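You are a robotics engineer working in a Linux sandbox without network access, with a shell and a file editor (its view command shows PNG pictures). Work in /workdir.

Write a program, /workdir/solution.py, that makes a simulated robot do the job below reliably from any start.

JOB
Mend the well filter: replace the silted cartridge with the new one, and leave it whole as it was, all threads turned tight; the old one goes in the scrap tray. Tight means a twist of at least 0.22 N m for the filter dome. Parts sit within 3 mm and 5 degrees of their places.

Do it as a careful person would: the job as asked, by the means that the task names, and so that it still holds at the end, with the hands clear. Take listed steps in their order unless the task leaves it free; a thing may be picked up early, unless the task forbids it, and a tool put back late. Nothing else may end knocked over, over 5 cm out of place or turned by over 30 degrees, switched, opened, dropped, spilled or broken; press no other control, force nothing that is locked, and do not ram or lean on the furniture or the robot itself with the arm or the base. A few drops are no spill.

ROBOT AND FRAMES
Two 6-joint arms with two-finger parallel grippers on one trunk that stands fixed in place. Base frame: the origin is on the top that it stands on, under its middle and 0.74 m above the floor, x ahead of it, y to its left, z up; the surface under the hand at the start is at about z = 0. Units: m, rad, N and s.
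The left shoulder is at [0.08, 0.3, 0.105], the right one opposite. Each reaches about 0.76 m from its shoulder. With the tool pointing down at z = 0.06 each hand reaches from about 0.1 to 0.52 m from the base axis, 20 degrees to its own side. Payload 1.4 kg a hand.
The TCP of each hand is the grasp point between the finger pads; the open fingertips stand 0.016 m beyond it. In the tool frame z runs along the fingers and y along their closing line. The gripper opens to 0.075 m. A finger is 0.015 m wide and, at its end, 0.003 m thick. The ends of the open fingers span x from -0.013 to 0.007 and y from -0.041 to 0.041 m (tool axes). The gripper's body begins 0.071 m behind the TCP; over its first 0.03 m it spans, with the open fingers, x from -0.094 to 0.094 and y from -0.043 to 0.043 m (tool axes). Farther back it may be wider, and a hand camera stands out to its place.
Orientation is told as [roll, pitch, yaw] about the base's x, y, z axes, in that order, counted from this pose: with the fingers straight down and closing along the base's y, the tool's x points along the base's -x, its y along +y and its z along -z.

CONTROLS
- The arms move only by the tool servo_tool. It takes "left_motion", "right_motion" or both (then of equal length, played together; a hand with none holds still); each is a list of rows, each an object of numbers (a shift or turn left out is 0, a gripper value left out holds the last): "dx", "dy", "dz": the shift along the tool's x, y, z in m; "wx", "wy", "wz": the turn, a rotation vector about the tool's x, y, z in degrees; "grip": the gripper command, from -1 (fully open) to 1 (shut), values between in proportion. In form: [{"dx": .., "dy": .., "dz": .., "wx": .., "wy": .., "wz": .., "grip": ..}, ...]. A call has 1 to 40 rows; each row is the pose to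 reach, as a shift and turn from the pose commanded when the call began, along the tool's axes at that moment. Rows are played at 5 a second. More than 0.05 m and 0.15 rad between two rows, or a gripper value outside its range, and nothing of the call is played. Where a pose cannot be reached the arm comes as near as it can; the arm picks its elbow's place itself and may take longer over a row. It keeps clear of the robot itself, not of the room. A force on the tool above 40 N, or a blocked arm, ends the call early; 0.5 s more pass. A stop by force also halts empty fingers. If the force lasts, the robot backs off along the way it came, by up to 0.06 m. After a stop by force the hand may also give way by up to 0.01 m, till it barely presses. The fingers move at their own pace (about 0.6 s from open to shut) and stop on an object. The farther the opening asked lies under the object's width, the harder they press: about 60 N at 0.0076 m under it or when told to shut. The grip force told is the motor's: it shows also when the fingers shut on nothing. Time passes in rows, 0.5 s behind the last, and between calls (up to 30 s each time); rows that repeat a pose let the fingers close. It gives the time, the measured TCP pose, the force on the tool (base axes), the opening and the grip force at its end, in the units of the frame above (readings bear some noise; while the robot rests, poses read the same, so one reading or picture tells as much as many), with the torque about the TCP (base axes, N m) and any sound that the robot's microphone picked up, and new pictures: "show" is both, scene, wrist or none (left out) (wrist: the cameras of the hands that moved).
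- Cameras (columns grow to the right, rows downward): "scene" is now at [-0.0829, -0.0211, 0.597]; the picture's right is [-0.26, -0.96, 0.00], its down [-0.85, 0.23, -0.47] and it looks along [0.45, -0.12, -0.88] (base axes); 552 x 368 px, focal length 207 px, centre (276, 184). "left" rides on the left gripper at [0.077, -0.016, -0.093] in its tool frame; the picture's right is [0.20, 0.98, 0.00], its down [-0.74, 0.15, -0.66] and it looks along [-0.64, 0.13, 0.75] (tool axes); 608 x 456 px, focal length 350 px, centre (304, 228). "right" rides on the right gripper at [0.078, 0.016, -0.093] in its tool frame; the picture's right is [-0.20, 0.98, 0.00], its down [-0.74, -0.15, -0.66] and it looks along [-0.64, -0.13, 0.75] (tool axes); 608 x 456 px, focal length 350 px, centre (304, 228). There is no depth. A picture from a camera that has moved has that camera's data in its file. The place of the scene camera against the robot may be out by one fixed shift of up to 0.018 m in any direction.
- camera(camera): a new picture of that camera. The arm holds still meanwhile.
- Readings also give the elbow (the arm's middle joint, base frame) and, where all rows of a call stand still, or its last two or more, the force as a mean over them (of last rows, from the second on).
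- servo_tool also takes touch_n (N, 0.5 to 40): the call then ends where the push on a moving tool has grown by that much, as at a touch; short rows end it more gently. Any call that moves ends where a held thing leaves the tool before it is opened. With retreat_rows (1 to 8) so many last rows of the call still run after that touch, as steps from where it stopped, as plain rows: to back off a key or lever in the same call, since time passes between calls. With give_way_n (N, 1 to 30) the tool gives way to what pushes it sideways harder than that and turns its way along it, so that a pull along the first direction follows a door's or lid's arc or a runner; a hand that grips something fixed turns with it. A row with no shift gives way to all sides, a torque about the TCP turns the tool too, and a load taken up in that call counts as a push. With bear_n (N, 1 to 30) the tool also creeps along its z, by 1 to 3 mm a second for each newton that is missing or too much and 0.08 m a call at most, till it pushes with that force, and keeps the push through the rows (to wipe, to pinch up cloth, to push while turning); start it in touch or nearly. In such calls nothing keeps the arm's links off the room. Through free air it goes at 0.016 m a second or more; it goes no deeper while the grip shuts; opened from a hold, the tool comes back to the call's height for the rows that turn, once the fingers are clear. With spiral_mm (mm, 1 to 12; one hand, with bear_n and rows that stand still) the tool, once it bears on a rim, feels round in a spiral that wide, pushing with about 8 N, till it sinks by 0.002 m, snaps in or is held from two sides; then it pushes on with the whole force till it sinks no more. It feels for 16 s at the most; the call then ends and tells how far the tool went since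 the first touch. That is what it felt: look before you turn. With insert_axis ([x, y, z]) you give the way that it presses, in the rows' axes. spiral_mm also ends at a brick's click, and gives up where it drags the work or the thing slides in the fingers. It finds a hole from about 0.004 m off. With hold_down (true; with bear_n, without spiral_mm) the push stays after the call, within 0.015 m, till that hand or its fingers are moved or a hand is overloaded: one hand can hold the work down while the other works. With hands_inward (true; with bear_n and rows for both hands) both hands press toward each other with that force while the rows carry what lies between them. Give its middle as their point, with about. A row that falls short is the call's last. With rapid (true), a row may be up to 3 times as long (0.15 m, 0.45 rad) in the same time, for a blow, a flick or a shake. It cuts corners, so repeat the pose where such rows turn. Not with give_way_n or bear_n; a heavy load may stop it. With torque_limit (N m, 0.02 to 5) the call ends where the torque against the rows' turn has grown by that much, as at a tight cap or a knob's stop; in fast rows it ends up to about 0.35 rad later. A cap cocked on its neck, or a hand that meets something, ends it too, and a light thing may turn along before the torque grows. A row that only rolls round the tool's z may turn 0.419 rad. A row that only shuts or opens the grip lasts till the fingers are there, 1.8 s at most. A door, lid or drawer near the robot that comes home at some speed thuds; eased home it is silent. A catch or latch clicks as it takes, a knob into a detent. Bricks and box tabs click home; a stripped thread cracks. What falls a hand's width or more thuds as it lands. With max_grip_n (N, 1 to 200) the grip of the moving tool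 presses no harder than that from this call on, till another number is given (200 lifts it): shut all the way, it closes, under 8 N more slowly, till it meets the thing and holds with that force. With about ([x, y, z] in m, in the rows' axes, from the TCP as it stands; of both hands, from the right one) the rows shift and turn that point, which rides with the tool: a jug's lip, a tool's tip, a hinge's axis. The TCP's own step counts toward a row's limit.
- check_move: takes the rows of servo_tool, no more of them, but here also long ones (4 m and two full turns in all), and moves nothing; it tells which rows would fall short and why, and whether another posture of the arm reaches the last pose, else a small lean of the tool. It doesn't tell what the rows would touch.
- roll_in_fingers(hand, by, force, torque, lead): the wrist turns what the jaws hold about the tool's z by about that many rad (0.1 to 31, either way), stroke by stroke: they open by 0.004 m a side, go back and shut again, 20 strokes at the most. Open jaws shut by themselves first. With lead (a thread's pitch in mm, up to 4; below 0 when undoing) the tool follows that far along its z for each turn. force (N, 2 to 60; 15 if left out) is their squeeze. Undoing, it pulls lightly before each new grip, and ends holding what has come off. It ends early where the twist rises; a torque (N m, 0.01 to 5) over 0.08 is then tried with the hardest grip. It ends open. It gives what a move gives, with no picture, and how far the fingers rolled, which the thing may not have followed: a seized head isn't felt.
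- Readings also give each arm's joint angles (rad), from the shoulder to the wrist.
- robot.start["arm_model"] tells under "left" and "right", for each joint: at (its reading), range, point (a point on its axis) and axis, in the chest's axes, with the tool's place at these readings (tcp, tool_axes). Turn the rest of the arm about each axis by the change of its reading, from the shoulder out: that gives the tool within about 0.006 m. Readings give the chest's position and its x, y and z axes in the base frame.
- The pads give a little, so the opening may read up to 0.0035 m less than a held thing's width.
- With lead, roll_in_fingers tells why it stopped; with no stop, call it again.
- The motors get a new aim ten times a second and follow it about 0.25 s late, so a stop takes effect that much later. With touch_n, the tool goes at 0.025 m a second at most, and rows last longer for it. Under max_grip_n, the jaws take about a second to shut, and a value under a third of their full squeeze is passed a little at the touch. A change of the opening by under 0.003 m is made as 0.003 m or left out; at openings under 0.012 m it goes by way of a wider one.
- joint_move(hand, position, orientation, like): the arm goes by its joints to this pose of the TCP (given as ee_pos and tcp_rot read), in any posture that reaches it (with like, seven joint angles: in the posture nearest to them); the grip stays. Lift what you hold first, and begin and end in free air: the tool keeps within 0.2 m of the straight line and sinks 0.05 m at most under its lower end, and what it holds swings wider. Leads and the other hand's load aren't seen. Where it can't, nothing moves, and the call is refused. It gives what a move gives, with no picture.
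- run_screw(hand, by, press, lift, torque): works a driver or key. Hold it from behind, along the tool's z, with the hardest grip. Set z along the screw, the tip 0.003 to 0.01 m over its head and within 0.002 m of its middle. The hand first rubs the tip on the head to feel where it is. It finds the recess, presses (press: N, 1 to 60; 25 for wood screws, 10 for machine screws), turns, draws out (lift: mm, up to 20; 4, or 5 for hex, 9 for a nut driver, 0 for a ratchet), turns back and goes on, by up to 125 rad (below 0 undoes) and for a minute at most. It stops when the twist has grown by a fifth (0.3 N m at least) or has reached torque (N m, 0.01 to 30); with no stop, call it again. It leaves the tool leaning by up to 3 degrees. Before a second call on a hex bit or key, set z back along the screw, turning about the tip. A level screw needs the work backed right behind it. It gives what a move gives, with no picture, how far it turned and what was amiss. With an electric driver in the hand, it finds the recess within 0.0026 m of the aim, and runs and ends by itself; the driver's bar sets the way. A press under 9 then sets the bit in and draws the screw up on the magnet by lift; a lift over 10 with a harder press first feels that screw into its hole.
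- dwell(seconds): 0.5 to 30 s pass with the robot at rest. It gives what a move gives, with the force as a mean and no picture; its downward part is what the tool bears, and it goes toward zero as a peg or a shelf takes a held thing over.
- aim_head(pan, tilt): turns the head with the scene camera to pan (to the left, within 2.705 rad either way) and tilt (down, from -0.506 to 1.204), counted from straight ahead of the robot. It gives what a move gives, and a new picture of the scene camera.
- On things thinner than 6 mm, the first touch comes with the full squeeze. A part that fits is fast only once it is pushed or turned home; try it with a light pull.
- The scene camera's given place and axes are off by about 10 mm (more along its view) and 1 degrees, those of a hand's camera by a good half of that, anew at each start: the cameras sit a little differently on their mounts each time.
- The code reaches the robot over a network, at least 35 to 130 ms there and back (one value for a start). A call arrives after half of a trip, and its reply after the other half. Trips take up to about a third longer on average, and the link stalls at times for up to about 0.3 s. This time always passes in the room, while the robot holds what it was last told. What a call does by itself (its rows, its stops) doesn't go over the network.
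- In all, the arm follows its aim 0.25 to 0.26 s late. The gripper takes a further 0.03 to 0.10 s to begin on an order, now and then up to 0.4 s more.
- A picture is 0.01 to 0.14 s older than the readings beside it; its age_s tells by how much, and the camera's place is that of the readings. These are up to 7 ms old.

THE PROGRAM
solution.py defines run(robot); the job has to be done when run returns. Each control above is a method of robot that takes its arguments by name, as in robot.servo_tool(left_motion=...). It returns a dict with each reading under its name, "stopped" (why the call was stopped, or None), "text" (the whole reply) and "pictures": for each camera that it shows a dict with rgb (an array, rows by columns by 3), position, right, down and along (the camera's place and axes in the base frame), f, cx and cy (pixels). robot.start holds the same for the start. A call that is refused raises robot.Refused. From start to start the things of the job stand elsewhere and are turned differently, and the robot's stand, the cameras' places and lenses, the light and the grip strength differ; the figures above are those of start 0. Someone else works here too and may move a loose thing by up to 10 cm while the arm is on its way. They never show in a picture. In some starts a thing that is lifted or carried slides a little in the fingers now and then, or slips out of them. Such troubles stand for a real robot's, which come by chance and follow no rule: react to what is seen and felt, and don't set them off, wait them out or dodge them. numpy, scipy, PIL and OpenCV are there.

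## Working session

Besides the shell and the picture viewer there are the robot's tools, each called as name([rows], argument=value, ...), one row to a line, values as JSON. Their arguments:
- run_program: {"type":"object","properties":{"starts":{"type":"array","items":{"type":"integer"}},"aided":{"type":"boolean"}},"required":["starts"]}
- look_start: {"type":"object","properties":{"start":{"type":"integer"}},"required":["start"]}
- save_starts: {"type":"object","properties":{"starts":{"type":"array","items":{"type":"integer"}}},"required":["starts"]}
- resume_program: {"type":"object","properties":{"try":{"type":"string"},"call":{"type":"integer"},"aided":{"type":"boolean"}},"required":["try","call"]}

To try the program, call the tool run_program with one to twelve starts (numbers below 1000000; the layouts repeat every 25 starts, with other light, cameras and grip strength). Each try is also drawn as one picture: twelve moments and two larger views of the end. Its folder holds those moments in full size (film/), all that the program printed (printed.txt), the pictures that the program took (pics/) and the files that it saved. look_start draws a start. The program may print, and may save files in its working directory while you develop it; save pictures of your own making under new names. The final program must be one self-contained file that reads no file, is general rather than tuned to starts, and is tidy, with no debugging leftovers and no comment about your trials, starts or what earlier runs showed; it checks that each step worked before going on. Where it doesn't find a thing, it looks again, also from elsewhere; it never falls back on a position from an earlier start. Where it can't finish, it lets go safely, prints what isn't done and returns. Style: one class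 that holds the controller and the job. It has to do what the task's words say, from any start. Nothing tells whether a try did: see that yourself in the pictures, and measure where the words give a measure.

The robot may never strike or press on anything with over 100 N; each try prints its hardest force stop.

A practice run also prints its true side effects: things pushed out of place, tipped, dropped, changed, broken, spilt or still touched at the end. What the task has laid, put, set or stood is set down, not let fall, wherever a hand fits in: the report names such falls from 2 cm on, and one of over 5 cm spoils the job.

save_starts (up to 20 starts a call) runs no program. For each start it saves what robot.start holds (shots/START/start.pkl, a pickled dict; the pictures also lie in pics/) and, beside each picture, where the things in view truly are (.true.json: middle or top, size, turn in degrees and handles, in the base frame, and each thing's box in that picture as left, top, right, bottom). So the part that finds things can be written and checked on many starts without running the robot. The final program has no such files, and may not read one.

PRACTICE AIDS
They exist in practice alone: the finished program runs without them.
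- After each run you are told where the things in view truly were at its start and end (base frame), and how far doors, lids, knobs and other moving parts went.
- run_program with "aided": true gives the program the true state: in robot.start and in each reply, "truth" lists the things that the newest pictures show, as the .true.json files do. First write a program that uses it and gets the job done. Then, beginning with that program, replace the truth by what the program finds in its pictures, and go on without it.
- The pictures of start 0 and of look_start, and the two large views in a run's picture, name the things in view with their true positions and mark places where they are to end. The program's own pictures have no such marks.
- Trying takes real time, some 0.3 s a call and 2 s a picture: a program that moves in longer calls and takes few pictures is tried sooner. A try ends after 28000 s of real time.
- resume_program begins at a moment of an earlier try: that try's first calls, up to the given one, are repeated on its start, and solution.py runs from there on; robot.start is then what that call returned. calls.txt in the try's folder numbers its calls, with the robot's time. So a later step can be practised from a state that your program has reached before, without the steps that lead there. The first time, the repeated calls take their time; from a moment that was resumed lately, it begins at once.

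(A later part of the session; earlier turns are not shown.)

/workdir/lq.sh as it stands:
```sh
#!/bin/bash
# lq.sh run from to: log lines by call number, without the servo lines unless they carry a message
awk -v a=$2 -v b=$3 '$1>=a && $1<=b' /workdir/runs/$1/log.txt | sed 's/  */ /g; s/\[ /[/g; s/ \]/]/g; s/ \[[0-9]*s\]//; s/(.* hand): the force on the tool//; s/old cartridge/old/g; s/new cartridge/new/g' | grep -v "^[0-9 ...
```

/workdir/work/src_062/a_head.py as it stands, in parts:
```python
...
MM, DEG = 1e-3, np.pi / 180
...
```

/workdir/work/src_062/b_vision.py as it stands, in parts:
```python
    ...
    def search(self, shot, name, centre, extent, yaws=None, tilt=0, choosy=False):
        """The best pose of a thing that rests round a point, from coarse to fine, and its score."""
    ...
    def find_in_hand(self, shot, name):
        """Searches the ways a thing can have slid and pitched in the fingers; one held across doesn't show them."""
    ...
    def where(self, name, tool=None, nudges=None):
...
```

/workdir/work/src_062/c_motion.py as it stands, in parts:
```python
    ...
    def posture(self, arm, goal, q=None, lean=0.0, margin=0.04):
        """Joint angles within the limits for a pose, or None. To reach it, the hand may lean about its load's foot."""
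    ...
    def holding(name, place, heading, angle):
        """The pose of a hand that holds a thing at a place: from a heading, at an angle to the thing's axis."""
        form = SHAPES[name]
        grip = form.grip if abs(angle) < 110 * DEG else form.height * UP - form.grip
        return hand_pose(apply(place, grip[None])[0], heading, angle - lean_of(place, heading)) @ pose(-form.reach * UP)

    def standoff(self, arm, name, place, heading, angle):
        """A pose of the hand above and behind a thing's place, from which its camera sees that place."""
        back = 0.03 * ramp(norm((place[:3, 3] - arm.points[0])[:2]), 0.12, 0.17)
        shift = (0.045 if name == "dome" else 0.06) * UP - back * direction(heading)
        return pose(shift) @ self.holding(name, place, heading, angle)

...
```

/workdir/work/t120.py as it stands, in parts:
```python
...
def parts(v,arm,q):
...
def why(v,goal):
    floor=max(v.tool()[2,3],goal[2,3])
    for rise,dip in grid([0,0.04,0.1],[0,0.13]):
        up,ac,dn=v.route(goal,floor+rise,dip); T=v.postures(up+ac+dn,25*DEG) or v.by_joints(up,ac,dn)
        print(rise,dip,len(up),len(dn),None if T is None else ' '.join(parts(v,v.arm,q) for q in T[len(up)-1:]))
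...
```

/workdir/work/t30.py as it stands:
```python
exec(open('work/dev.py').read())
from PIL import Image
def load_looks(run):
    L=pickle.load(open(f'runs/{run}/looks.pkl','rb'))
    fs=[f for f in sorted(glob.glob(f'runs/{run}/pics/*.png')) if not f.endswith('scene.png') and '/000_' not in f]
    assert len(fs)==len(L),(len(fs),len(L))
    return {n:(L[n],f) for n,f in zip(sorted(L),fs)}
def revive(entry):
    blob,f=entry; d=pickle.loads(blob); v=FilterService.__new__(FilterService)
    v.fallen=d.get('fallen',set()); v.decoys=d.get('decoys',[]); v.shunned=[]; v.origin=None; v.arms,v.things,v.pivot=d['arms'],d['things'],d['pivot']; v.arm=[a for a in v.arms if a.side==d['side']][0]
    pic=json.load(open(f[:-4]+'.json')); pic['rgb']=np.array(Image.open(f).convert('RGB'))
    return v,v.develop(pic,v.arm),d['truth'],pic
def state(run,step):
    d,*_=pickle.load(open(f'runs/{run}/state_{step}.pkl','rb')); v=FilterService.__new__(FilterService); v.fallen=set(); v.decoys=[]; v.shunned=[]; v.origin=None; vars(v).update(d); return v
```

run_program(starts=[226,228,231,233,234,236,238,239,242,244,248,249], aided=true)

```text
start 226: the program ran to its end; ended at 970 s after 372 calls; force stops 0; side effects: none; picture: runs/064_start226/film.png
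truly, at the start (base frame, m): new cartridge middle [0.409, -0.229, 0.035], turned 39.0 degrees; wire screen middle [0.247, -0.177, 0.071], turned -45.0 degrees; filter dome middle [0.247, -0.177, 0.102], turned -45.0 degrees; scrap tray middle [0.537, -0.438, 0.018], turned -45.0 degrees; leaflet middle [0.532, -0.028, 0.133], turned -37.0 degrees
truly, at the end (base frame, m): new cartridge middle [0.409, -0.229, 0.035], turned 39.0 degrees; wire screen middle [0.247, -0.176, 0.071], turned -44.0 degrees; filter dome middle [0.318, -0.361, 0.049], turned 169.0 degrees; silted cartridge middle [0.247, -0.177, 0.063], turned -45.0 degrees; scrap top [0.537, -0.438, 0.004], turned -45.0 degrees; leaflet middle [0.532, -0.028, 0.133], turned -37.0 degrees; scrap tray middle [0.537, -0.438, 0.018], turned -45.0 degrees
Trying again, because the dome slipped out of the fingers.
Trying again, because no hand can take the screen where it has to go.
Trying again, because the screen can't be made out.
Trying again, because no hand can take the screen where it has to go.
Trying again, because no hand can take the screen where it has to go.
Trying again, because no hand can take the screen where it has to go.
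Stopped, because the screen can't be made out. Not done: set the screen aside, take out the old cartridge, fit the new cartridge, refit the screen, refit the bung, refit the dome, <lambda>, scrap the old cartridge
calls 372 real 1830

start 228: the program ran to its end; ended at 760 s after 372 calls; force stops 0; side effects: none; picture: runs/064_start228/film.png
truly, at the start (base frame, m): new cartridge middle [0.274, -0.411, 0.035], turned 109.0 degrees; wire screen middle [0.212, -0.212, 0.071], turned -45.0 degrees; filter dome middle [0.212, -0.212, 0.102], turned -45.0 degrees; scrap top [0.502, -0.474, 0.004], turned -45.0 degrees; leaflet middle [0.582, -0.171, 0.133], turned -57.0 degrees; scrap tray middle [0.502, -0.474, 0.018], turned -45.0 degrees
truly, at the end (base frame, m): wire screen middle [0.213, -0.213, 0.071], turned -45.0 degrees; filter dome middle [0.212, -0.212, 0.111], turned -156.0 degrees; silted cartridge middle [0.454, -0.455, 0.039], turned -64.0 degrees; leaflet middle [0.585, -0.17, 0.133], turned -58.0 degrees; scrap tray middle [0.502, -0.474, 0.018], turned -45.0 degrees
Trying again, because the dome slipped out of the fingers.
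calls 372 real 1528

start 231: the program ran to its end; ended at 648 s after 336 calls; force stops 0; side effects: none; picture: runs/064_start231/film.png
truly, at the start (base frame, m): new cartridge middle [0.474, -0.278, 0.035], turned 120.0 degrees; wire screen middle [0.247, -0.177, 0.071], turned -45.0 degrees; filter dome middle [0.247, -0.177, 0.102], turned -45.0 degrees; scrap tray middle [0.537, -0.438, 0.018], turned -45.0 degrees; leaflet middle [0.486, 0.008, 0.133], turned -41.0 degrees
truly, at the end (base frame, m): wire screen middle [0.248, -0.176, 0.071], turned -44.0 degrees; filter dome middle [0.247, -0.177, 0.111], turned 29.0 degrees; silted cartridge middle [0.499, -0.436, 0.039], turned -78.0 degrees; leaflet middle [0.486, 0.008, 0.133], turned -41.0 degrees; scrap tray middle [0.55, -0.454, 0.018], turned -41.0 degrees
Trying again, because the dome slipped out of the fingers.
Trying again, because the fallen dome isn't where it was set down.
calls 336 real 1345

start 233: the program did not end by itself; ended at 506 s after 210 calls; force stops 0; side effects: wf dome is still touched; picture: runs/064_start233/film.png
truly, at the start (base frame, m): new cartridge middle [0.39, -0.314, 0.035], turned 94.0 degrees; wire screen middle [0.247, -0.177, 0.071], turned -45.0 degrees; filter dome middle [0.247, -0.177, 0.102], turned -45.0 degrees; scrap top [0.537, -0.438, 0.004], turned -45.0 degrees; scrap tray middle [0.537, -0.438, 0.018], turned -45.0 degrees; leaflet middle [0.517, 0.011, 0.133], turned -50.0 degrees
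truly, at the end (base frame, m): new cartridge middle [0.39, -0.314, 0.035], turned 94.0 degrees; wire screen middle [0.247, -0.177, 0.071], turned -45.0 degrees; sealing bung middle [0.248, -0.176, 0.106], turned -45.0 degrees; filter dome middle [0.102, 0.051, 0.076], turned -78.0 degrees; silted cartridge middle [0.247, -0.177, 0.063], turned -45.0 degrees; leaflet middle [0.52, 0.013, 0.133], turned -51.0 degrees
Trying again, because the dome slipped out of the fingers.
Trying again, because the fallen dome isn't where it was set down.

start 234: the program ran to its end; ended at 600 s after 348 calls; force stops 0; side effects: none; picture: runs/064_start234/film.png
truly, at the start (base frame, m): new cartridge middle [0.445, -0.256, 0.035], turned 63.0 degrees; wire screen middle [0.247, -0.177, 0.071], turned -45.0 degrees; filter dome middle [0.247, -0.177, 0.102], turned -45.0 degrees; scrap tray middle [0.537, -0.438, 0.018], turned -45.0 degrees; leaflet middle [0.534, -0.073, 0.133], turned -58.0 degrees
truly, at the end (base frame, m): wire screen middle [0.248, -0.177, 0.071], turned -45.0 degrees; filter dome middle [0.247, -0.177, 0.111], turned 36.0 degrees; silted cartridge middle [0.487, -0.419, 0.039], turned -81.0 degrees; scrap tray middle [0.537, -0.438, 0.018], turned -45.0 degrees; leaflet middle [0.534, -0.073, 0.133], turned -58.0 degrees
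Trying again, because the dome slipped out of the fingers.
calls 348 real 1218

start 236: the program ran to its end; ended at 903 s after 226 calls; force stops 0; side effects: none; picture: runs/064_start236/film.png
truly, at the start (base frame, m): new cartridge middle [0.35, -0.326, 0.035], turned 155.0 degrees; wire screen middle [0.247, -0.177, 0.071], turned -45.0 degrees; filter dome middle [0.247, -0.177, 0.102], turned -45.0 degrees; scrap top [0.537, -0.438, 0.004], turned -45.0 degrees; scrap tray middle [0.537, -0.438, 0.018], turned -45.0 degrees; leaflet middle [0.54, -0.011, 0.133], turned -43.0 degrees
truly, at the end (base frame, m): new cartridge middle [0.35, -0.326, 0.035], turned 155.0 degrees; wire screen middle [0.247, -0.177, 0.071], turned -45.0 degrees; sealing bung middle [0.247, -0.177, 0.106], turned -45.0 degrees; filter dome middle [0.166, 0.387, 0.038], turned -71.0 degrees; silted cartridge middle [0.247, -0.177, 0.063], turned -45.0 degrees; scrap top [0.537, -0.438, 0.004], turned -45.0 degrees; scrap tray middle [0.537, -0.438, 0.018], turned -45.0 degrees; leaflet middle [0.54, -0.011, 0.133], turned -43.0 degrees
Trying again, because the dome slipped out of the fingers.
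Trying again, because there is no clear way for the arm.
Trying again, because the fallen dome is nowhere to be seen.
Trying again, because there is no clear way for the arm.
Trying again, because there is no clear way for the arm.
Trying again, because there is no clear way for the arm.
Stopped, because there is no clear way for the arm. Not done: set the dome aside, set the screen aside, take out the old cartridge, fit the new cartridge, refit the screen, refit the bung, refit the dome, <lambda>, scrap the old cartridge
calls 226 real 1856

start 238: the program ran to its end; ended at 2012 s after 391 calls; force stops 0; side effects: none; picture: runs/064_start238/film.png
truly, at the start (base frame, m): new cartridge middle [0.438, -0.327, 0.035], turned 163.0 degrees; wire screen middle [0.283, -0.212, 0.071], turned -45.0 degrees; filter dome middle [0.283, -0.212, 0.102], turned -41.0 degrees; silted cartridge middle [0.283, -0.212, 0.063], turned -45.0 degrees; scrap top [0.573, -0.474, 0.004], turned -45.0 degrees; leaflet middle [0.475, -0.101, 0.133], turned -50.0 degrees; scrap tray middle [0.573, -0.474, 0.018], turned -45.0 degrees
truly, at the end (base frame, m): new cartridge middle [0.361, -0.391, 0.035], turned 165.0 degrees; wire screen middle [0.283, -0.212, 0.071], turned -45.0 degrees; sealing bung middle [0.283, -0.212, 0.106], turned -45.0 degrees; silted cartridge middle [0.283, -0.212, 0.063], turned -45.0 degrees; scrap top [0.573, -0.474, 0.004], turned -45.0 degrees; leaflet middle [0.483, -0.094, 0.133], turned -53.0 degrees; scrap tray middle [0.573, -0.474, 0.018], turned -45.0 degrees
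Trying again, because the dome slipped out of the fingers.
Trying again, because the fallen dome is nowhere to be seen.
Trying again, because the fallen dome is nowhere to be seen.
Trying again, because the fallen dome is nowhere to be seen.
Trying again, because the fallen dome is nowhere to be seen.
Trying again, because the fallen dome is nowhere to be seen.
Stopped, because the fallen dome is nowhere to be seen. Not done: set the dome aside, set the screen aside, take out the old cartridge, fit the new cartridge, refit the screen, refit the bung, refit the dome, <lambda>, scrap the old cartridge
calls 391 real 3664

start 239: the program ran to its end; ended at 656 s after 364 calls; force stops 0; side effects: none; picture: runs/064_start239/film.png
truly, at the start (base frame, m): new cartridge middle [0.239, -0.369, 0.035], turned 46.0 degrees; wire screen middle [0.247, -0.177, 0.071], turned -45.0 degrees; filter dome middle [0.247, -0.177, 0.102], turned -45.0 degrees; scrap top [0.537, -0.438, 0.004], turned -45.0 degrees; scrap tray middle [0.537, -0.438, 0.018], turned -45.0 degrees; leaflet middle [0.584, -0.111, 0.133], turned -37.0 degrees
truly, at the end (base frame, m): wire screen middle [0.248, -0.175, 0.07], turned -42.0 degrees; filter dome middle [0.247, -0.177, 0.111], turned -145.0 degrees; silted cartridge middle [0.488, -0.418, 0.039], turned -79.0 degrees; scrap tray middle [0.537, -0.438, 0.018], turned -45.0 degrees; leaflet middle [0.584, -0.111, 0.133], turned -37.0 degrees
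Trying again, because the dome slipped out of the fingers.
Trying again, because the fallen dome isn't where it was set down.
calls 364 real 1398

start 242: the program ran to its end; ended at 490 s after 183 calls; force stops 3, the hardest at 63 N; side effects: none; picture: runs/064_start242/film.png
truly, at the start (base frame, m): new cartridge middle [0.364, -0.36, 0.035], turned -145.0 degrees; wire screen middle [0.212, -0.212, 0.071], turned -45.0 degrees; filter dome middle [0.212, -0.212, 0.102], turned -45.0 degrees; scrap top [0.502, -0.474, 0.004], turned -45.0 degrees; leaflet middle [0.571, -0.137, 0.133], turned -57.0 degrees; scrap tray middle [0.502, -0.474, 0.018], turned -45.0 degrees
truly, at the end (base frame, m): new cartridge middle [0.364, -0.36, 0.035], turned -145.0 degrees; wire screen middle [0.21, -0.213, 0.071], turned -46.0 degrees; sealing bung middle [0.211, -0.212, 0.106], turned -45.0 degrees; filter dome middle [0.212, -0.212, 0.11], turned -57.0 degrees; silted cartridge middle [0.212, -0.213, 0.063], turned -45.0 degrees; scrap top [0.502, -0.474, 0.004], turned -45.0 degrees; scrap tray middle [0.502, -0.474, 0.018], turned -45.0 degrees; leaflet middle [0.571, -0.137, 0.133], turned -57.0 degrees
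Trying again, because the dome slipped out of the fingers.
Trying again, because there is no clear way for the arm.
Trying again, because the hand's camera doesn't make out the filter.
Trying again, because the hand's camera doesn't make out the filter.
Trying again, because the hand's camera doesn't make out the filter.
Trying again, because the hand's camera doesn't make out the filter.
Stopped, because the hand's camera doesn't make out the filter. Not done: set the dome aside, set the screen aside, take out the old cartridge, fit the new cartridge, refit the screen, refit the bung, refit the dome, <lambda>, scrap the old cartridge
calls 183 real 1148

start 244: the program ran to its end; ended at 691 s after 211 calls; force stops 0; side effects: none; picture: runs/064_start244/film.png
truly, at the start (base frame, m): new cartridge middle [0.377, -0.293, 0.035], turned 62.0 degrees; wire screen middle [0.247, -0.177, 0.071], turned -45.0 degrees; filter dome middle [0.247, -0.177, 0.102], turned -45.0 degrees; scrap tray middle [0.537, -0.438, 0.018], turned -45.0 degrees; leaflet middle [0.544, -0.06, 0.133], turned -47.0 degrees
truly, at the end (base frame, m): new cartridge middle [0.377, -0.293, 0.035], turned 62.0 degrees; wire screen middle [0.247, -0.178, 0.071], turned -56.0 degrees; sealing bung middle [0.248, -0.177, 0.106], turned -56.0 degrees; filter dome middle [0.325, -0.098, 0.043], turned 66.0 degrees; scrap top [0.537, -0.438, 0.004], turned -45.0 degrees; scrap tray middle [0.537, -0.438, 0.018], turned -45.0 degrees; leaflet middle [0.544, -0.06, 0.133], turned -47.0 degrees
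Trying again, because the dome slipped out of the fingers.
Trying again, because no hand can take the fallen dome where it has to go.
Trying again, because no hand can take the fallen dome where it has to go.
Trying again, because no hand can take the fallen dome where it has to go.
Trying again, because no hand can take the fallen dome where it has to go.
Trying again, because no hand can take the fallen dome where it has to go.
Stopped, because no hand can take the fallen dome where it has to go. Not done: set the dome aside, set the screen aside, take out the old cartridge, fit the new cartridge, refit the screen, refit the bung, refit the dome, <lambda>, scrap the old cartridge
calls 211 real 1504

start 248: the program ran to its end; ended at 850 s after 336 calls; force stops 0; side effects: none; picture: runs/064_start248/film.png
truly, at the start (base frame, m): new cartridge middle [0.098, 0.064, 0.035], turned -157.0 degrees; wire screen middle [0.25, 0.1, 0.071], turned -90.0 degrees; filter dome middle [0.25, 0.1, 0.102], turned -90.0 degrees; scrap top [0.27, -0.29, 0.004], turned -90.0 degrees; scrap tray middle [0.27, -0.29, 0.018], turned -90.0 degrees; leaflet middle [0.571, -0.056, 0.133], turned -96.0 degrees; seal grease box middle [0.665, -0.64, 0.028], turned -75.0 degrees
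truly, at the end (base frame, m): new cartridge middle [0.25, 0.099, 0.063], turned -54.0 degrees; wire screen middle [0.25, 0.098, 0.071], turned -90.0 degrees; sealing bung middle [0.25, 0.099, 0.106], turned -90.0 degrees; filter dome middle [0.609, 0.425, 0.038], turned -4.0 degrees; silted cartridge middle [0.279, -0.29, 0.039], turned -140.0 degrees; scrap top [0.27, -0.29, 0.004], turned -90.0 degrees; scrap tray middle [0.27, -0.29, 0.018], turned -90.0 degrees; leaflet middle [0.571, -0.056, 0.133], turned -96.0 degrees
Trying again, because there is no clear way for the arm.
Trying again, because there is no clear way for the arm.
Trying again, because the dome slipped out of the fingers.
Trying again, because there is no clear way for the arm.
Trying again, because there is no clear way for the arm.
Trying again, because there is no clear way for the arm.
Trying again, because there is no clear way for the arm.
Trying again, because there is no clear way for the arm.
Stopped, because there is no clear way for the arm. Not done: refit the dome, <lambda>, scrap the old cartridge
calls 336 real 1718

start 249: the program ran to its end; ended at 1207 s after 234 calls; force stops 0; side effects: none; picture: runs/064_start249/film.png
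truly, at the start (base frame, m): new cartridge middle [0.103, 0.058, 0.035], turned -110.0 degrees; wire screen middle [0.25, 0.1, 0.071], turned -90.0 degrees; filter dome middle [0.25, 0.1, 0.102], turned -90.0 degrees; scrap top [0.27, -0.29, 0.004], turned -90.0 degrees; scrap tray middle [0.27, -0.29, 0.018], turned -90.0 degrees; leaflet middle [0.57, 0.083, 0.133], turned -103.0 degrees; seal grease box middle [0.665, -0.64, 0.028], turned -75.0 degrees
truly, at the end (base frame, m): new cartridge middle [0.103, 0.058, 0.035], turned -110.0 degrees; wire screen middle [0.25, 0.099, 0.071], turned -90.0 degrees; sealing bung middle [0.25, 0.1, 0.106], turned -90.0 degrees; filter dome middle [0.142, 0.526, 0.038], turned 168.0 degrees; scrap top [0.27, -0.29, 0.004], turned -90.0 degrees; scrap tray middle [0.27, -0.29, 0.018], turned -90.0 degrees; leaflet middle [0.57, 0.083, 0.133], turned -103.0 degrees
Trying again, because the dome slipped out of the fingers.
Trying again, because there is no clear way for the arm.
Trying again, because the fallen dome can't be made out.
Trying again, because no hand can take the fallen dome where it has to go.
Trying again, because there is no clear way for the arm.
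Trying again, because there is no clear way for the arm.
Stopped, because there is no clear way for the arm. Not done: set the dome aside, set the screen aside, take out the old cartridge, fit the new cartridge, refit the screen, refit the bung, refit the dome, <lambda>, scrap the old cartridge
calls 234 real 2660
```

```bash
cd /workdir; ls runs/064_start233 | grep -v "^fit\|^study\|^state"; cat runs/064_start233/printed.txt | tail -5; tail -4 runs/064_start233/calls.txt | cut -c1-200; tail -12 runs/064_start233/log.txt | sed 's/  */ /g' | cut -c1-200; echo; grep "=====\|RECOVER" runs/064_start248/log.txt | head -14; free -m; df -h /workdir | tail -1
```

```text
calls.txt
film
film.png
log.txt
pics
printed.txt
solution.py
Trying again, because the dome slipped out of the fingers.
Trying again, because the fallen dome isn't where it was set down.
207 502.9 s servo_tool
208 504.1 s servo_tool
209 505.5 s servo_tool
210 505.5 s camera
201 GRASP dome @[106.9 36. 97. ] [1044s]
202 t=496 r n=5 touch_n=10 [-139. 232.1 124.5] yaw 100 tilt 10.1 F [-1 0 2] Mz 0.02 w 0.0751 
203 t=497 r n=5 touch_n=10 [-138.9 232.5 110.7] yaw 100 tilt 10.2 F [-1 4 2] Mz -0.01 w 0.0751 
204 t=499 r n=5 touch_n=10 [-139.7 232.7 98.6] yaw 100 tilt 10.1 F [-1 -4 0] Mz -0.03 w 0.0751 
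205 t=500 r n=1 [-140.4 231.8 96.8] yaw 101 tilt 9.8 F [0 2 2] Mz -0.05 w 0.0751 
206 t=502 r n=4 max_grip_n=200 [-140.6 231.3 94.9] yaw 101 tilt 9.8 F [0 0 0] Mz -0.09 w 0.0124 
206 LIFT dome @[107. 36. -0.] None [1052s]
207 t=503 r n=3 [-140.7 231.9 103.4] yaw 101 tilt 9.9 F [-1 -3 -3] Mz -0.03 w 0.0124 <dome err[-0.9 -0.2 -1. ] tilt 0.1/0 dyaw 1 true -33>
208 t=504 r n=3 [-141. 229.7 108.2] yaw 101 tilt 9.5 F [ 0 1 -5] Mz -0.04 w 0.0124 <dome err[-0.2 -0.7 -0.2] tilt 0.3/1 dyaw 1 true -33>
209 t=506 r n=4 [-140.9 231.4 121.3] yaw 101 tilt 9.8 F [-1 -4 -4] Mz -0.02 w 0.0124 <dome err[-1. -0.7 -1.1] tilt 0.0/0 dyaw 1 true -33>
209 PARK dome @[ 255.7 -436.2 0. ] [1058s]
209 BRING dome @[ 255.7 -436.2 0. ] [1058s]

0 ===== survey_the_bench
19 ===== unscrew_the_dome
78 ===== set_the_dome_aside
111 ===== set_the_screen_aside
140 ===== take_out_the_old_cartridge
195 ===== fit_the_new_cartridge
195 RECOVER new cartridge [627s]
201 RECOVER new cartridge [698s]
240 ===== refit_the_screen
268 ===== refit_the_bung
268 ===== refit_the_dome
284 RECOVER dome [1038s]
298 RECOVER fallen dome [1355s]
305 RECOVER fallen dome [1425s]
               total        used        free      shared  buff/cache   available
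Mem:            3984         366        2873          13         983        3618
Swap:              0           0           0
/dev/vda        252G   21G   61G  26% /
```

```bash
cd /workdir; dmesg 2>/dev/null | grep -i "kill\|oom\|segfault" | tail -3 | cut -c1-220; cat > work/t123.py <<'E'
exec(open('work/t30.py').read())
import resource,tracemalloc
L=load_looks('062_start311')
tracemalloc.start()
for n in L:
    d=pickle.loads(L[n][0]); held=[k for k,t in d['things'].items() if t.on=='hand']
    if held and held[0] in('dome','screen'):
        v,shot,truth,pic=revive(L[n]); tracemalloc.reset_peak(); t=time.time(); v.find_in_hand(shot,held[0]); print(n,held,tracemalloc.get_traced_memory()[1]>>20,'MB',round(time.time()-t,2),shot.maps.dtype,shot.maps.nbytes>>20, (v.things[held[0]].place[:3,3]*1e3).round(2))
        if held[0]=='screen': break
tracemalloc.reset_peak(); t=time.time(); v.search(shot,'screen',(0.3,0,0),0.8,None,90); print(tracemalloc.get_traced_memory()[1]>>20,'MB',time.time()-t)
print(resource.getrusage(resource.RUSAGE_SELF).ru_maxrss>>10)
E
python work/t123.py; ./lq.sh 064_start248 195 215 150 | grep -v search | head -40
```

```text
102 ['dome'] 191 MB 0.83 float64 16 [36.56  1.23 90.86]
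104 ['dome'] 191 MB 0.73 float64 16 [36.56  1.23 90.8 ]
134 ['screen'] 260 MB 1.37 float64 16 [ 6.09  0.41 49.35]
115 MB 7.513247728347778
379
195 not_red -> 0.211
195 ===== fit_the_new_cartridge
195 TAKE new @[240.2 89.8 28.]
195 plan -> (right 0.279 1.467)
195 travel -> False
195 travel -> False
195 RECOVER new
195 FREE_HAND
197 RETIRE
198 TRACK_DOWN new
198 travel -> False
198 RETIRE
201 fit True {'filter': 0.89, 'new ca': 0.86} tool [0.1 0.8 0.1] moved [0.2 5.1 -0.] err[-0.2 0.7 -0.] tilt 0.0/0
201 TAKE new @[240.2 89.8 28.]
201 plan -> (left 0.175 -0.584)
201 travel -> False
201 travel -> False
201 RECOVER new
201 FREE_HAND
203 RETIRE
204 TRACK_DOWN new
206 fit True {'filter': 0.95, 'new ca': 0.83} tool [-0.2 0.6 0.3] moved [-1. 4.8 -0.] err[-0.1 0.5 -0.] tilt 0.0/0
206 TAKE new @[240.2 89.8 28.]
206 plan -> (left 0.436 -2.678)
208 study new False [0.24, 0.21, 0.18] [-151.7 -37.1 34.4] axis [0. 0. 10.] err[0.2 -0.7 -0.] tilt 0.0/0
210 fit True {'filter': 0.9, 'new ca': 0.82} tool [0.6 0.6 0.5] moved [1.1 2.7 -0.] err[-0. 0.3 -0.] tilt 0.0/0
211 GRASP new @[88.3 53.6 58.]
```

```bash
cd /workdir; cat > work/t124.py <<'E'
__name__='x'
exec(open('work/t120.py').read())
L=load_looks('064_start248'); print([n for n in L if 190<n<215])
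for n,ang,hd in ((195,0.279,1.467),(201,0.175,-0.584)):
    v,shot,truth,pic=revive(L[n]); print(v.arm.side,{k:v.where(k)[:3,3].round(3).tolist() for k in v.things if v.things[k].on is None})
    P=v.where('new cartridge'); S=v.standoff(v.arm,'new cartridge',P,hd,ang)
    print('hold',parts(v,v.arm,v.posture(v.arm,v.holding('new cartridge',P,hd,ang),v.arm.zero)),'standoff',parts(v,v.arm,v.posture(v.arm,S,v.arm.zero,25*DEG)))
    why(v,S)
E
python work/t124.py | cut -c1-330
```

```text
[194, 195, 201, 206, 208, 210]
right {'leaflet': [0.576, -0.066, 0.0], 'filter': [0.24, 0.09, 0.0], 'wall': [0.24, 0.09, 0.0], 'dome': [0.341, 0.292, 0.0], 'tray': [0.251, -0.3, 0.0], 'new cartridge': [0.097, 0.055, 0.0], 'screen': [0.379, 0.149, 0.0]}
hold other7 standoff other-3
0.0 0.0 1 2 self40 self43 self47 old c50 old c50 old c50 old c50 old c50 old c56 old c74 tray76 tray76 filte76 filte76 filte76 new c73 new c55 new c55 other35 other15 other-3 other-4 other-3
0.0 0.13 1 2 self40 self43 self42 self41 self39 self37 self36 self34 self32 self31 self29 self27 self25 self23 self30 self41 self55 other51 other31 other10 other-3 other-4 other-3
0.04 0.0 3 4 self53 self58 self63 self69 self75 tray78 tray77 tray76 tray75 tray75 tray75 tray76 tray76 tray77 tray78 tray79 other74 other55 other35 other15 other-3 other-4 other-3 other-4 other-3
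0.04 0.13 3 4 self53 self58 self59 self59 self59 self59 self59 self59 self59 self59 self59 self59 self58 self56 self60 self68 other69 other50 other31 other10 other-3 other-4 other-3 other-4 other-3
0.1 0.0 6 7 None
0.1 0.13 6 7 None
left {'leaflet': [0.576, -0.066, 0.0], 'filter': [0.24, 0.09, 0.0], 'wall': [0.24, 0.09, 0.0], 'dome': [0.341, 0.292, 0.0], 'tray': [0.251, -0.3, 0.0], 'new cartridge': [0.097, 0.055, 0.0], 'screen': [0.379, 0.149, 0.0]}
hold new c10 standoff self1
0.0 0.0 1 2 self19 self21 self25 self30 self30 self25 self22 self20 self14 self7 self2 self-0 self1
0.0 0.13 1 2 self19 self18 self18 self18 self18 self19 self21 self22 self22 self22 self23 self25 self27 self29 self31 other40 self21 self2 self-0 self1
0.04 0.0 3 4 self50 self48 self43 self36 self29 self25 self21 self19 self12 self5 self-0 self0 self0 self-0 self1
0.04 0.13 3 4 self50 self48 self48 self49 self49 self50 self50 self52 self52 self52 self52 self53 self54 self55 self56 self43 self20 self-0 self0 self0 self-0 self1
0.1 0.0 6 7 self74 self71 self62 self53 self45 self39 self33 self30 self24 self16 self10 self7 self4 self-0 self1 self-0 self0 self1
0.1 0.13 6 7 self74 self72 self72 self73 self73 self74 self75 self76 self76 self76 self77 self78 self79 self80 self82 self61 self35 self10 self7 self4 self-0 self1 self-0 self0 self1
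```

```bash
cd /workdir; n=$(grep "RECOVER" runs/064_start242/log.txt | head -1 | cut -d' ' -f1); awk -v a=$((n-2)) -v b=$((n+32)) '$1>=a && $1<=b' runs/064_start242/log.txt | sed 's/  */ /g; s/\[ /[/g; s/ \[[0-9]*s\]//' | grep -v "search" | cut -c1-210 | head -64
```

```text
94 t=210 r n=4 [-0.5 0.3 231.8] yaw 50 tilt 22.3 F [-2 -2 -7] Mz 0.07 w 0.0125 <dome err[-0.7 0.6 -0.9] tilt 0.1/0 dyaw 0 true 94>
94 PARK dome @[272.5 -67.6 0. ]
94 BRING dome @[272.5 -67.6 0. ]
95 inhand dome 0.25 slid [-0.3 0.5 -0.9] 0.4 was err[-0.7 0.6 -0.9] tilt 0.1/0 dyaw 0 true 94 now err[-1.4 0.6 0.1] tilt 0.5/0 dyaw 0 true 94
96 t=213 r n=5 [34.4 52. 231.3] yaw 50 tilt 22.7 F [-2 -3 -5] Mz 0.07 w 0.0749 <dome err[33.6 51.6 72.6] tilt 0.2/0 dyaw 5 true 89>
96 RECOVER dome
96 FREE_HAND
97 t=214 r n=2 [35.3 51.5 231.3] yaw 49 tilt 22.7 F [-3 -2 -4] Mz 0.04 w 0.0749 
98 t=215 r n=1 [35.4 51.5 231.3] yaw 49 tilt 22.7 F [-3 -2 -4] Mz -0.01 w 0.0749 
98 RETIRE
99 t=218 r n=13 [145.6 -103. 211. ] yaw -0 tilt 16.9 F [5 -1 3] Mz 0.08 w 0.0749 
99 RIGHT_THE_DOME
99 TRACK_DOWN fallen dome
100 t=222 r n=15 [-39.3 -15.5 139.1] yaw 41 tilt 7.1 F [-3 -2 5] Mz -0.05 w 0.0749 
101 study fallen dome False [0.05, 0.11, 0.22] [51.4 29.9 38. ] axis [5.1 -8.6 -0.9] err[51.6 29.5 -73. ] tilt 95.0/0
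102 t=227 r n=12 [-0.7 -36. 148.7] yaw 70 tilt 8.8 F [-5 1 -4] Mz -0.05 w 0.0749 
103 study fallen dome False [0.07, 0.16, 0.24] [83.5 50.6 38. ] axis [2.6 -9.6 -0.9] err[83.7 50.1 -73. ] tilt 95.0/0
104 t=233 r n=19 [-52.6 27.1 150.5] yaw 12 tilt 9.6 F [2 1 1] Mz 0.02 w 0.0749 
105 study fallen dome True [0.05, 0.1, 0.26] [124.5 12.4 38. ] axis [-3.2 9.4 -0.9] err[124.3 12.9 -72. ] tilt 95.0/0
106 parking -> @[272.5 -67.6 0. ]
106 TAKE fallen dome @[272.5 -67.6 0. ]
106 plan -> (right 0.873 1.893)
107 t=240 r n=28 [-39.9 28.7 154.1] yaw 25 tilt 13.2 F [-6 -9 1] Mz -0.66 w 0.0749 stopped in row 8 (right hand): the force on the tool passed its limit at 63 N (the readings are from after the stop); the comma
107 travel -> False
108 t=242 r n=25 [-38. 26.6 156.4] yaw 28 tilt 12.8 F [-6 -8 3] Mz -0.53 w 0.0749 stopped in row 6 (right hand): the force on the tool passed its limit at 48 N (the readings are from after the stop); the comman
108 travel -> False
108 RECOVER fallen dome
108 FREE_HAND
109 t=243 r n=2 [-37.2 27.6 155.8] yaw 28 tilt 12.5 F [-7 -7 5] Mz -0.57 w 0.0749 
110 t=244 r n=3 [-32.4 31.6 183.5] yaw 28 tilt 10.4 F [-2 2 -3] Mz -0.06 w 0.0749 
110 RETIRE
111 t=248 r n=15 [152. -96.9 211.9] yaw 0 tilt 17.0 F [1 0 1] Mz -0.04 w 0.0749 
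111 TRACK_DOWN fallen dome
112 t=252 r n=12 [28.8 -30.6 152.4] yaw 23 tilt 9.5 F [-1 -1 7] Mz 0.01 w 0.0749 stopped in row 12 (right hand): the force on the tool passed its limit at 48 N (the readings are from after the stop); the comman
112 travel -> False
112 RETIRE
113 t=254 r n=11 [145.1 -105.4 210.5] yaw 0 tilt 16.3 F [-6 0 -6] Mz 0.07 w 0.0749 
113 CALIBRATE
113 BACK_OFF
114 t=256 l n=5 [58.3 442.2 210.7] yaw -14 tilt 16.9 F [0 1 -3] Mz 0.05 w 0.0749 
115 t=261 l n=19 [-42.3 140.9 199.1] yaw -74 tilt 22.0 F [1 -3 3] Mz 0.04 w 0.0749 
116 fit True {'finger': 0.97} tool [-0. 0. -0.] moved 
116 fit False {'filter': 0.75} tool [0. 0. 0.] moved [0. 0. 0.] 
116 travel -> False
116 travel -> False
117 t=274 l n=6 [-40.5 140.3 178.9] yaw -74 tilt 31.9 F [3 -7 3] Mz -0.09 w 0.0749 
118 fit True {'finger': 0.97} tool [-0. -0. 0.] moved 
118 fit True {'filter': 0.78} tool [-7.6 -21.1 -11. ] moved [0. 0. 0.] 
119 t=277 l n=10 [9.8 144.8 182.2] yaw -94 tilt 17.9 F [-6 7 -7] Mz 0.09 w 0.0749 
120 fit False {'filter': 0.75} tool [0. 0. 0.] moved [0. 0. 0.] 
121 t=279 l n=8 [43.1 129.2 180.9] yaw -108 tilt 20.5 F [-6 9 -6] Mz 0.06 w 0.0749 
122 fit True {'filter': 0.77} tool [-2.5 -3.3 4.6] moved [0. 0. 0.] 
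123 t=283 l n=12 [-31.3 111.8 186. ] yaw -74 tilt 16.9 F [4 -9 6] Mz -0.11 w 0.0749 
124 fit False {'filter': 0.72} tool [0. 0. 0.] moved [0. 0. 0.] 
124 RECOVER fallen dome
124 FREE_HAND
125 t=284 l n=2 [-31.3 111.8 186. ] yaw -74 tilt 16.9 F [3 -9 5] Mz -0.09 w 0.0749 
126 t=285 l n=1 [-32.6 111.5 200. ] yaw -74 tilt 19.1 F [1 0 -3] Mz -0.03 w 0.0749 
126 RETIRE
126 travel -> False
126 travel -> False
127 t=300 l n=19 [128.6 397.9 212.4] yaw -20 tilt 17.2 F [5 -2 4] Mz -0.05 w 0.0749 
127 TRACK_DOWN fallen dome
127 CALIBRATE
```

```bash
cd /workdir; f() { n=$(grep "$2" runs/064_start$1/log.txt | head -1 | cut -d' ' -f1); echo "== $1"; ./lq.sh 064_start$1 $((n+$3)) $((n+$4)) 135 | grep -v "search\|FREE_HAND\|RETIRE\|study .* False\|fit False\|fit True {'fi[nl][gt]er': [0-9.]*} " | uniq | head -$5; }; f 226 "===== set_the_screen" -12 25 22; f 244 RECOVER 0 25 16; f 236 RECOVER 0 60 22; f 249 RECOVER 0 60 22; f 248 "RECOVER dome" 0 20 16; f 238 RECOVER 0 15 8
```

```text
== 226
152 inhand dome 0.26 slid [-0.4 -0.1 0.6] 0.0 was err[-1. 0. 0.8] tilt 0.2/1 dyaw -1 true -145 now err[-0.6 -0.2 0.2] tilt 0.2/1 dyaw -
157 LET_GO dome @[324.6 -354. 0.] None
163 fit True {'filter': 0.32, 'dome': 0.89} tool [0.1 -0.5 -0.3] moved [1.2 0.8 0.] err[-0.1 -0. -0.5] tilt 0.0/0 dyaw 1 true -146
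163 fit True {'filter': 0.36, 'dome': 0.91} tool [-0. -0.1 -0.1] moved [-0.1 -0.1 0.1] err[-0.2 -0.1 -0.4] tilt 0.1/0 dyaw 1 true -146
163 ===== set_the_screen_aside
164 parking -> @[174.3 58.1 0.]
164 TAKE screen @[174.3 58.1 0.]
164 plan -> (right 0.175 0.587)
170 FIND screen
171 RECOVER screen
174 TRACK_DOWN screen
174 travel -> False
174 FIND screen
181 FIND screen
188 FIND screen
== 244
103 t=211 r n=12 [-69.1 204.1 231.9] yaw 74 tilt 18.8 F [-2 -7 -6] Mz 0.08 w 0.0745 <dome err[-146.6 156.5 129.3] tilt 0.3/175 dyaw 59 
103 RECOVER dome
106 RIGHT_THE_DOME
106 TRACK_DOWN fallen dome
112 FIND fallen dome
119 FIND fallen dome
122 study fallen dome True [0.14, 0.12, 0.29] [136. 68. 38.] axis [9.1 -4. -0.9] err[56.1 16.7 -11.] tilt 95.0/180
123 parking -> @[298.9 -462.3 0.]
123 HALFWAY fallen dome
124 parking -> @[298.9 -462.3 0.]
124 halfway -> @[298.9 -510.1 42.2]
124 TAKE fallen dome @[298.9 -510.1 42.2]
124 plan -> (right -1.920 2.726)
126 study fallen dome True [0.03, 0.14, 0.29] [9.9 108.2 38.] axis [-7.4 6.6 -0.9] err[-70.7 57.4 -11.] tilt 95.0/180
126 plan -> (right -1.396 5.555)
== 236
104 t=209 r n=12 [-74.1 184.3 211.8] yaw 70 tilt 22.6 F [2 5 5] Mz 0.08 w 0.0745 <dome err[18.7 -55.9 124.3] tilt 0.4/96 dyaw 22 true 9
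104 RECOVER dome
107 RIGHT_THE_DOME
107 TRACK_DOWN fallen dome
113 FIND fallen dome
120 FIND fallen dome
127 CALIBRATE
127 BACK_OFF
147 study fallen dome True [0.19, 0.09, 0.33] [-84.6 583.6 38.] axis [8.8 4.7 -0.9] err[13.7 -1.4 -0.] tilt 95.0/95
148 parking -> @[148. 74.8 0.]
148 ROLL_OUT fallen dome
155 TRACK_DOWN fallen dome
159 study fallen dome True [0.06, 0.12, 0.3] [-28.5 605.2 38.] axis [9.2 3.9 -0.9] err[64.8 27.1 -0.] tilt 95.0/95
159 ROLL_OUT fallen dome
160 travel -> False
160 RECOVER fallen dome
163 TRACK_DOWN fallen dome
== 249
97 RECOVER dome
100 RIGHT_THE_DOME
100 TRACK_DOWN fallen dome
106 FIND fallen dome
107 FIND fallen dome
108 FIND fallen dome
109 FIND fallen dome
111 CALIBRATE
111 BACK_OFF
128 study fallen dome True [0.07, 0.13, 0.34] [350.2 -735.5 38.] axis [-9. -4.3 -0.9] err[452.1 -1163.2 -0.] tilt 95.0/95
129 parking -> @[232.3 -88.5 0.]
129 ROLL_OUT fallen dome
130 travel -> False
130 RECOVER fallen dome
133 TRACK_DOWN fallen dome
133 FIND fallen dome
138 travel -> False
138 FIND fallen dome
145 FIND fallen dome
146 travel -> False
153 FIND fallen dome
157 travel -> False
== 248
284 RECOVER dome
287 RIGHT_THE_DOME
287 TRACK_DOWN fallen dome
293 FIND fallen dome
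296 study fallen dome True [0.61, 0.11, 0.66] [356. 324.8 38.] axis [-0.3 -10. -0.9] err[-2.2 -1.7 -0.] tilt 95.0/95
297 parking -> @[339.7 290. 0.]
297 ROLL_OUT fallen dome
298 travel -> False
298 RECOVER fallen dome
301 TRACK_DOWN fallen dome
303 study fallen dome True [0.66, 0.11, 0.66] [353.6 328.1 38.] axis [-0.3 -10. -0.9] err[-4.6 1.6 -0.] tilt 95.0/95
304 parking -> @[339.7 290. 0.]
304 ROLL_OUT fallen dome
== 238
104 RECOVER dome
107 RIGHT_THE_DOME
107 TRACK_DOWN fallen dome
113 FIND fallen dome
```

```bash
cd /workdir; awk '$1>=163 && $1<=171' runs/064_start226/log.txt | sed 's/  */ /g' | cut -c1-190 | tail -18; grep -h "^[0-9]* *fit .*'screen'.*'bung'" runs/06[23]_start*/log.txt | grep False | sed 's/  */ /g' | cut -c1-90 | head; python - <<'E'
import cv2,numpy as np
ims=[cv2.imread(f'/workdir/runs/064_start226/fit0{n}.jpg') for n in (166,168,170)]
cv2.imwrite('/workdir/work/a.png',np.hstack([cv2.resize(i[20:340,150:470],None,fx=1.4,fy=1.4) for i in ims]))
E
```

```text
163 search dome 0 hand 0.69 [ 67.3 -185.8 0. ] -12
163 fit True {'filter': 0.32, 'dome': 0.89} tool [ 0.1 -0.5 -0.3] moved [1.2 0.8 0. ] err[-0.1 -0. -0.5] tilt 0.0/0 dyaw 1 true -146
163 fit True {'filter': 0.36, 'dome': 0.91} tool [-0. -0.1 -0.1] moved [-0.1 -0.1 0.1] err[-0.2 -0.1 -0.4] tilt 0.1/0 dyaw 1 true -146
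163 ===== set_the_screen_aside
164 search new cartridge 0 scene 0.82 [155.8 -54.7 0. ] 0
164 parking -> @[174.3 58.1 0. ]
164 TAKE screen @[174.3 58.1 0. ] [485s]
164 plan -> (right 0.175 0.587)
165 t=301 r n=11 [-23. -15.7 148.6] yaw 34 tilt 10.0 F [4 1 3] Mz 0.05 w 0.0747 
166 fit False {'filter': 0.91, 'screen': 0.83, 'bung': 0.1} tool [0. 0. 0.] moved [0. 0. 0.] err[-0. -1. -0.5] tilt 0.0/0
167 t=304 r n=10 [-13.5 -27.1 159.8] yaw 62 tilt 10.3 F [2 2 2] Mz -0.08 w 0.0747 
168 fit False {'filter': 0.89, 'screen': 0.84, 'bung': 0.08} tool [0. 0. 0.] moved [0. 0. 0.] err[-0. -1. -0.5] tilt 0.0/0
169 t=308 r n=15 [-26.4 -2.8 158.1] yaw 6 tilt 9.7 F [0 0 2] Mz 0.01 w 0.0747 
170 fit False {'filter': 0.89, 'screen': 0.81, 'bung': 0.1} tool [0. 0. 0.] moved [0. 0. 0.] err[-0. -1. -0.5] tilt 0.0/0
170 FIND screen [507s]
171 search screen 0 scene 0.38 [-215.2 -167.8 0. ] 0
171 RECOVER screen [517s]
171 FREE_HAND [517s]
227 fit False {'filter': 0.88, 'screen': 0.14, 'bung': 0.0} tool [0. 0. 0.] moved [0. 0. 0
131 fit False {'filter': 0.9, 'screen': 0.27, 'bung': 0.0} tool [0. 0. 0.] moved [0. 0. 0.
133 fit False {'filter': 0.88, 'screen': 0.12, 'bung': 0.0} tool [0. 0. 0.] moved [0. 0. 0
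135 fit False {'filter': 0.89, 'screen': 0.29, 'bung': 0.04} tool [0. 0. 0.] moved [0. 0. 
```

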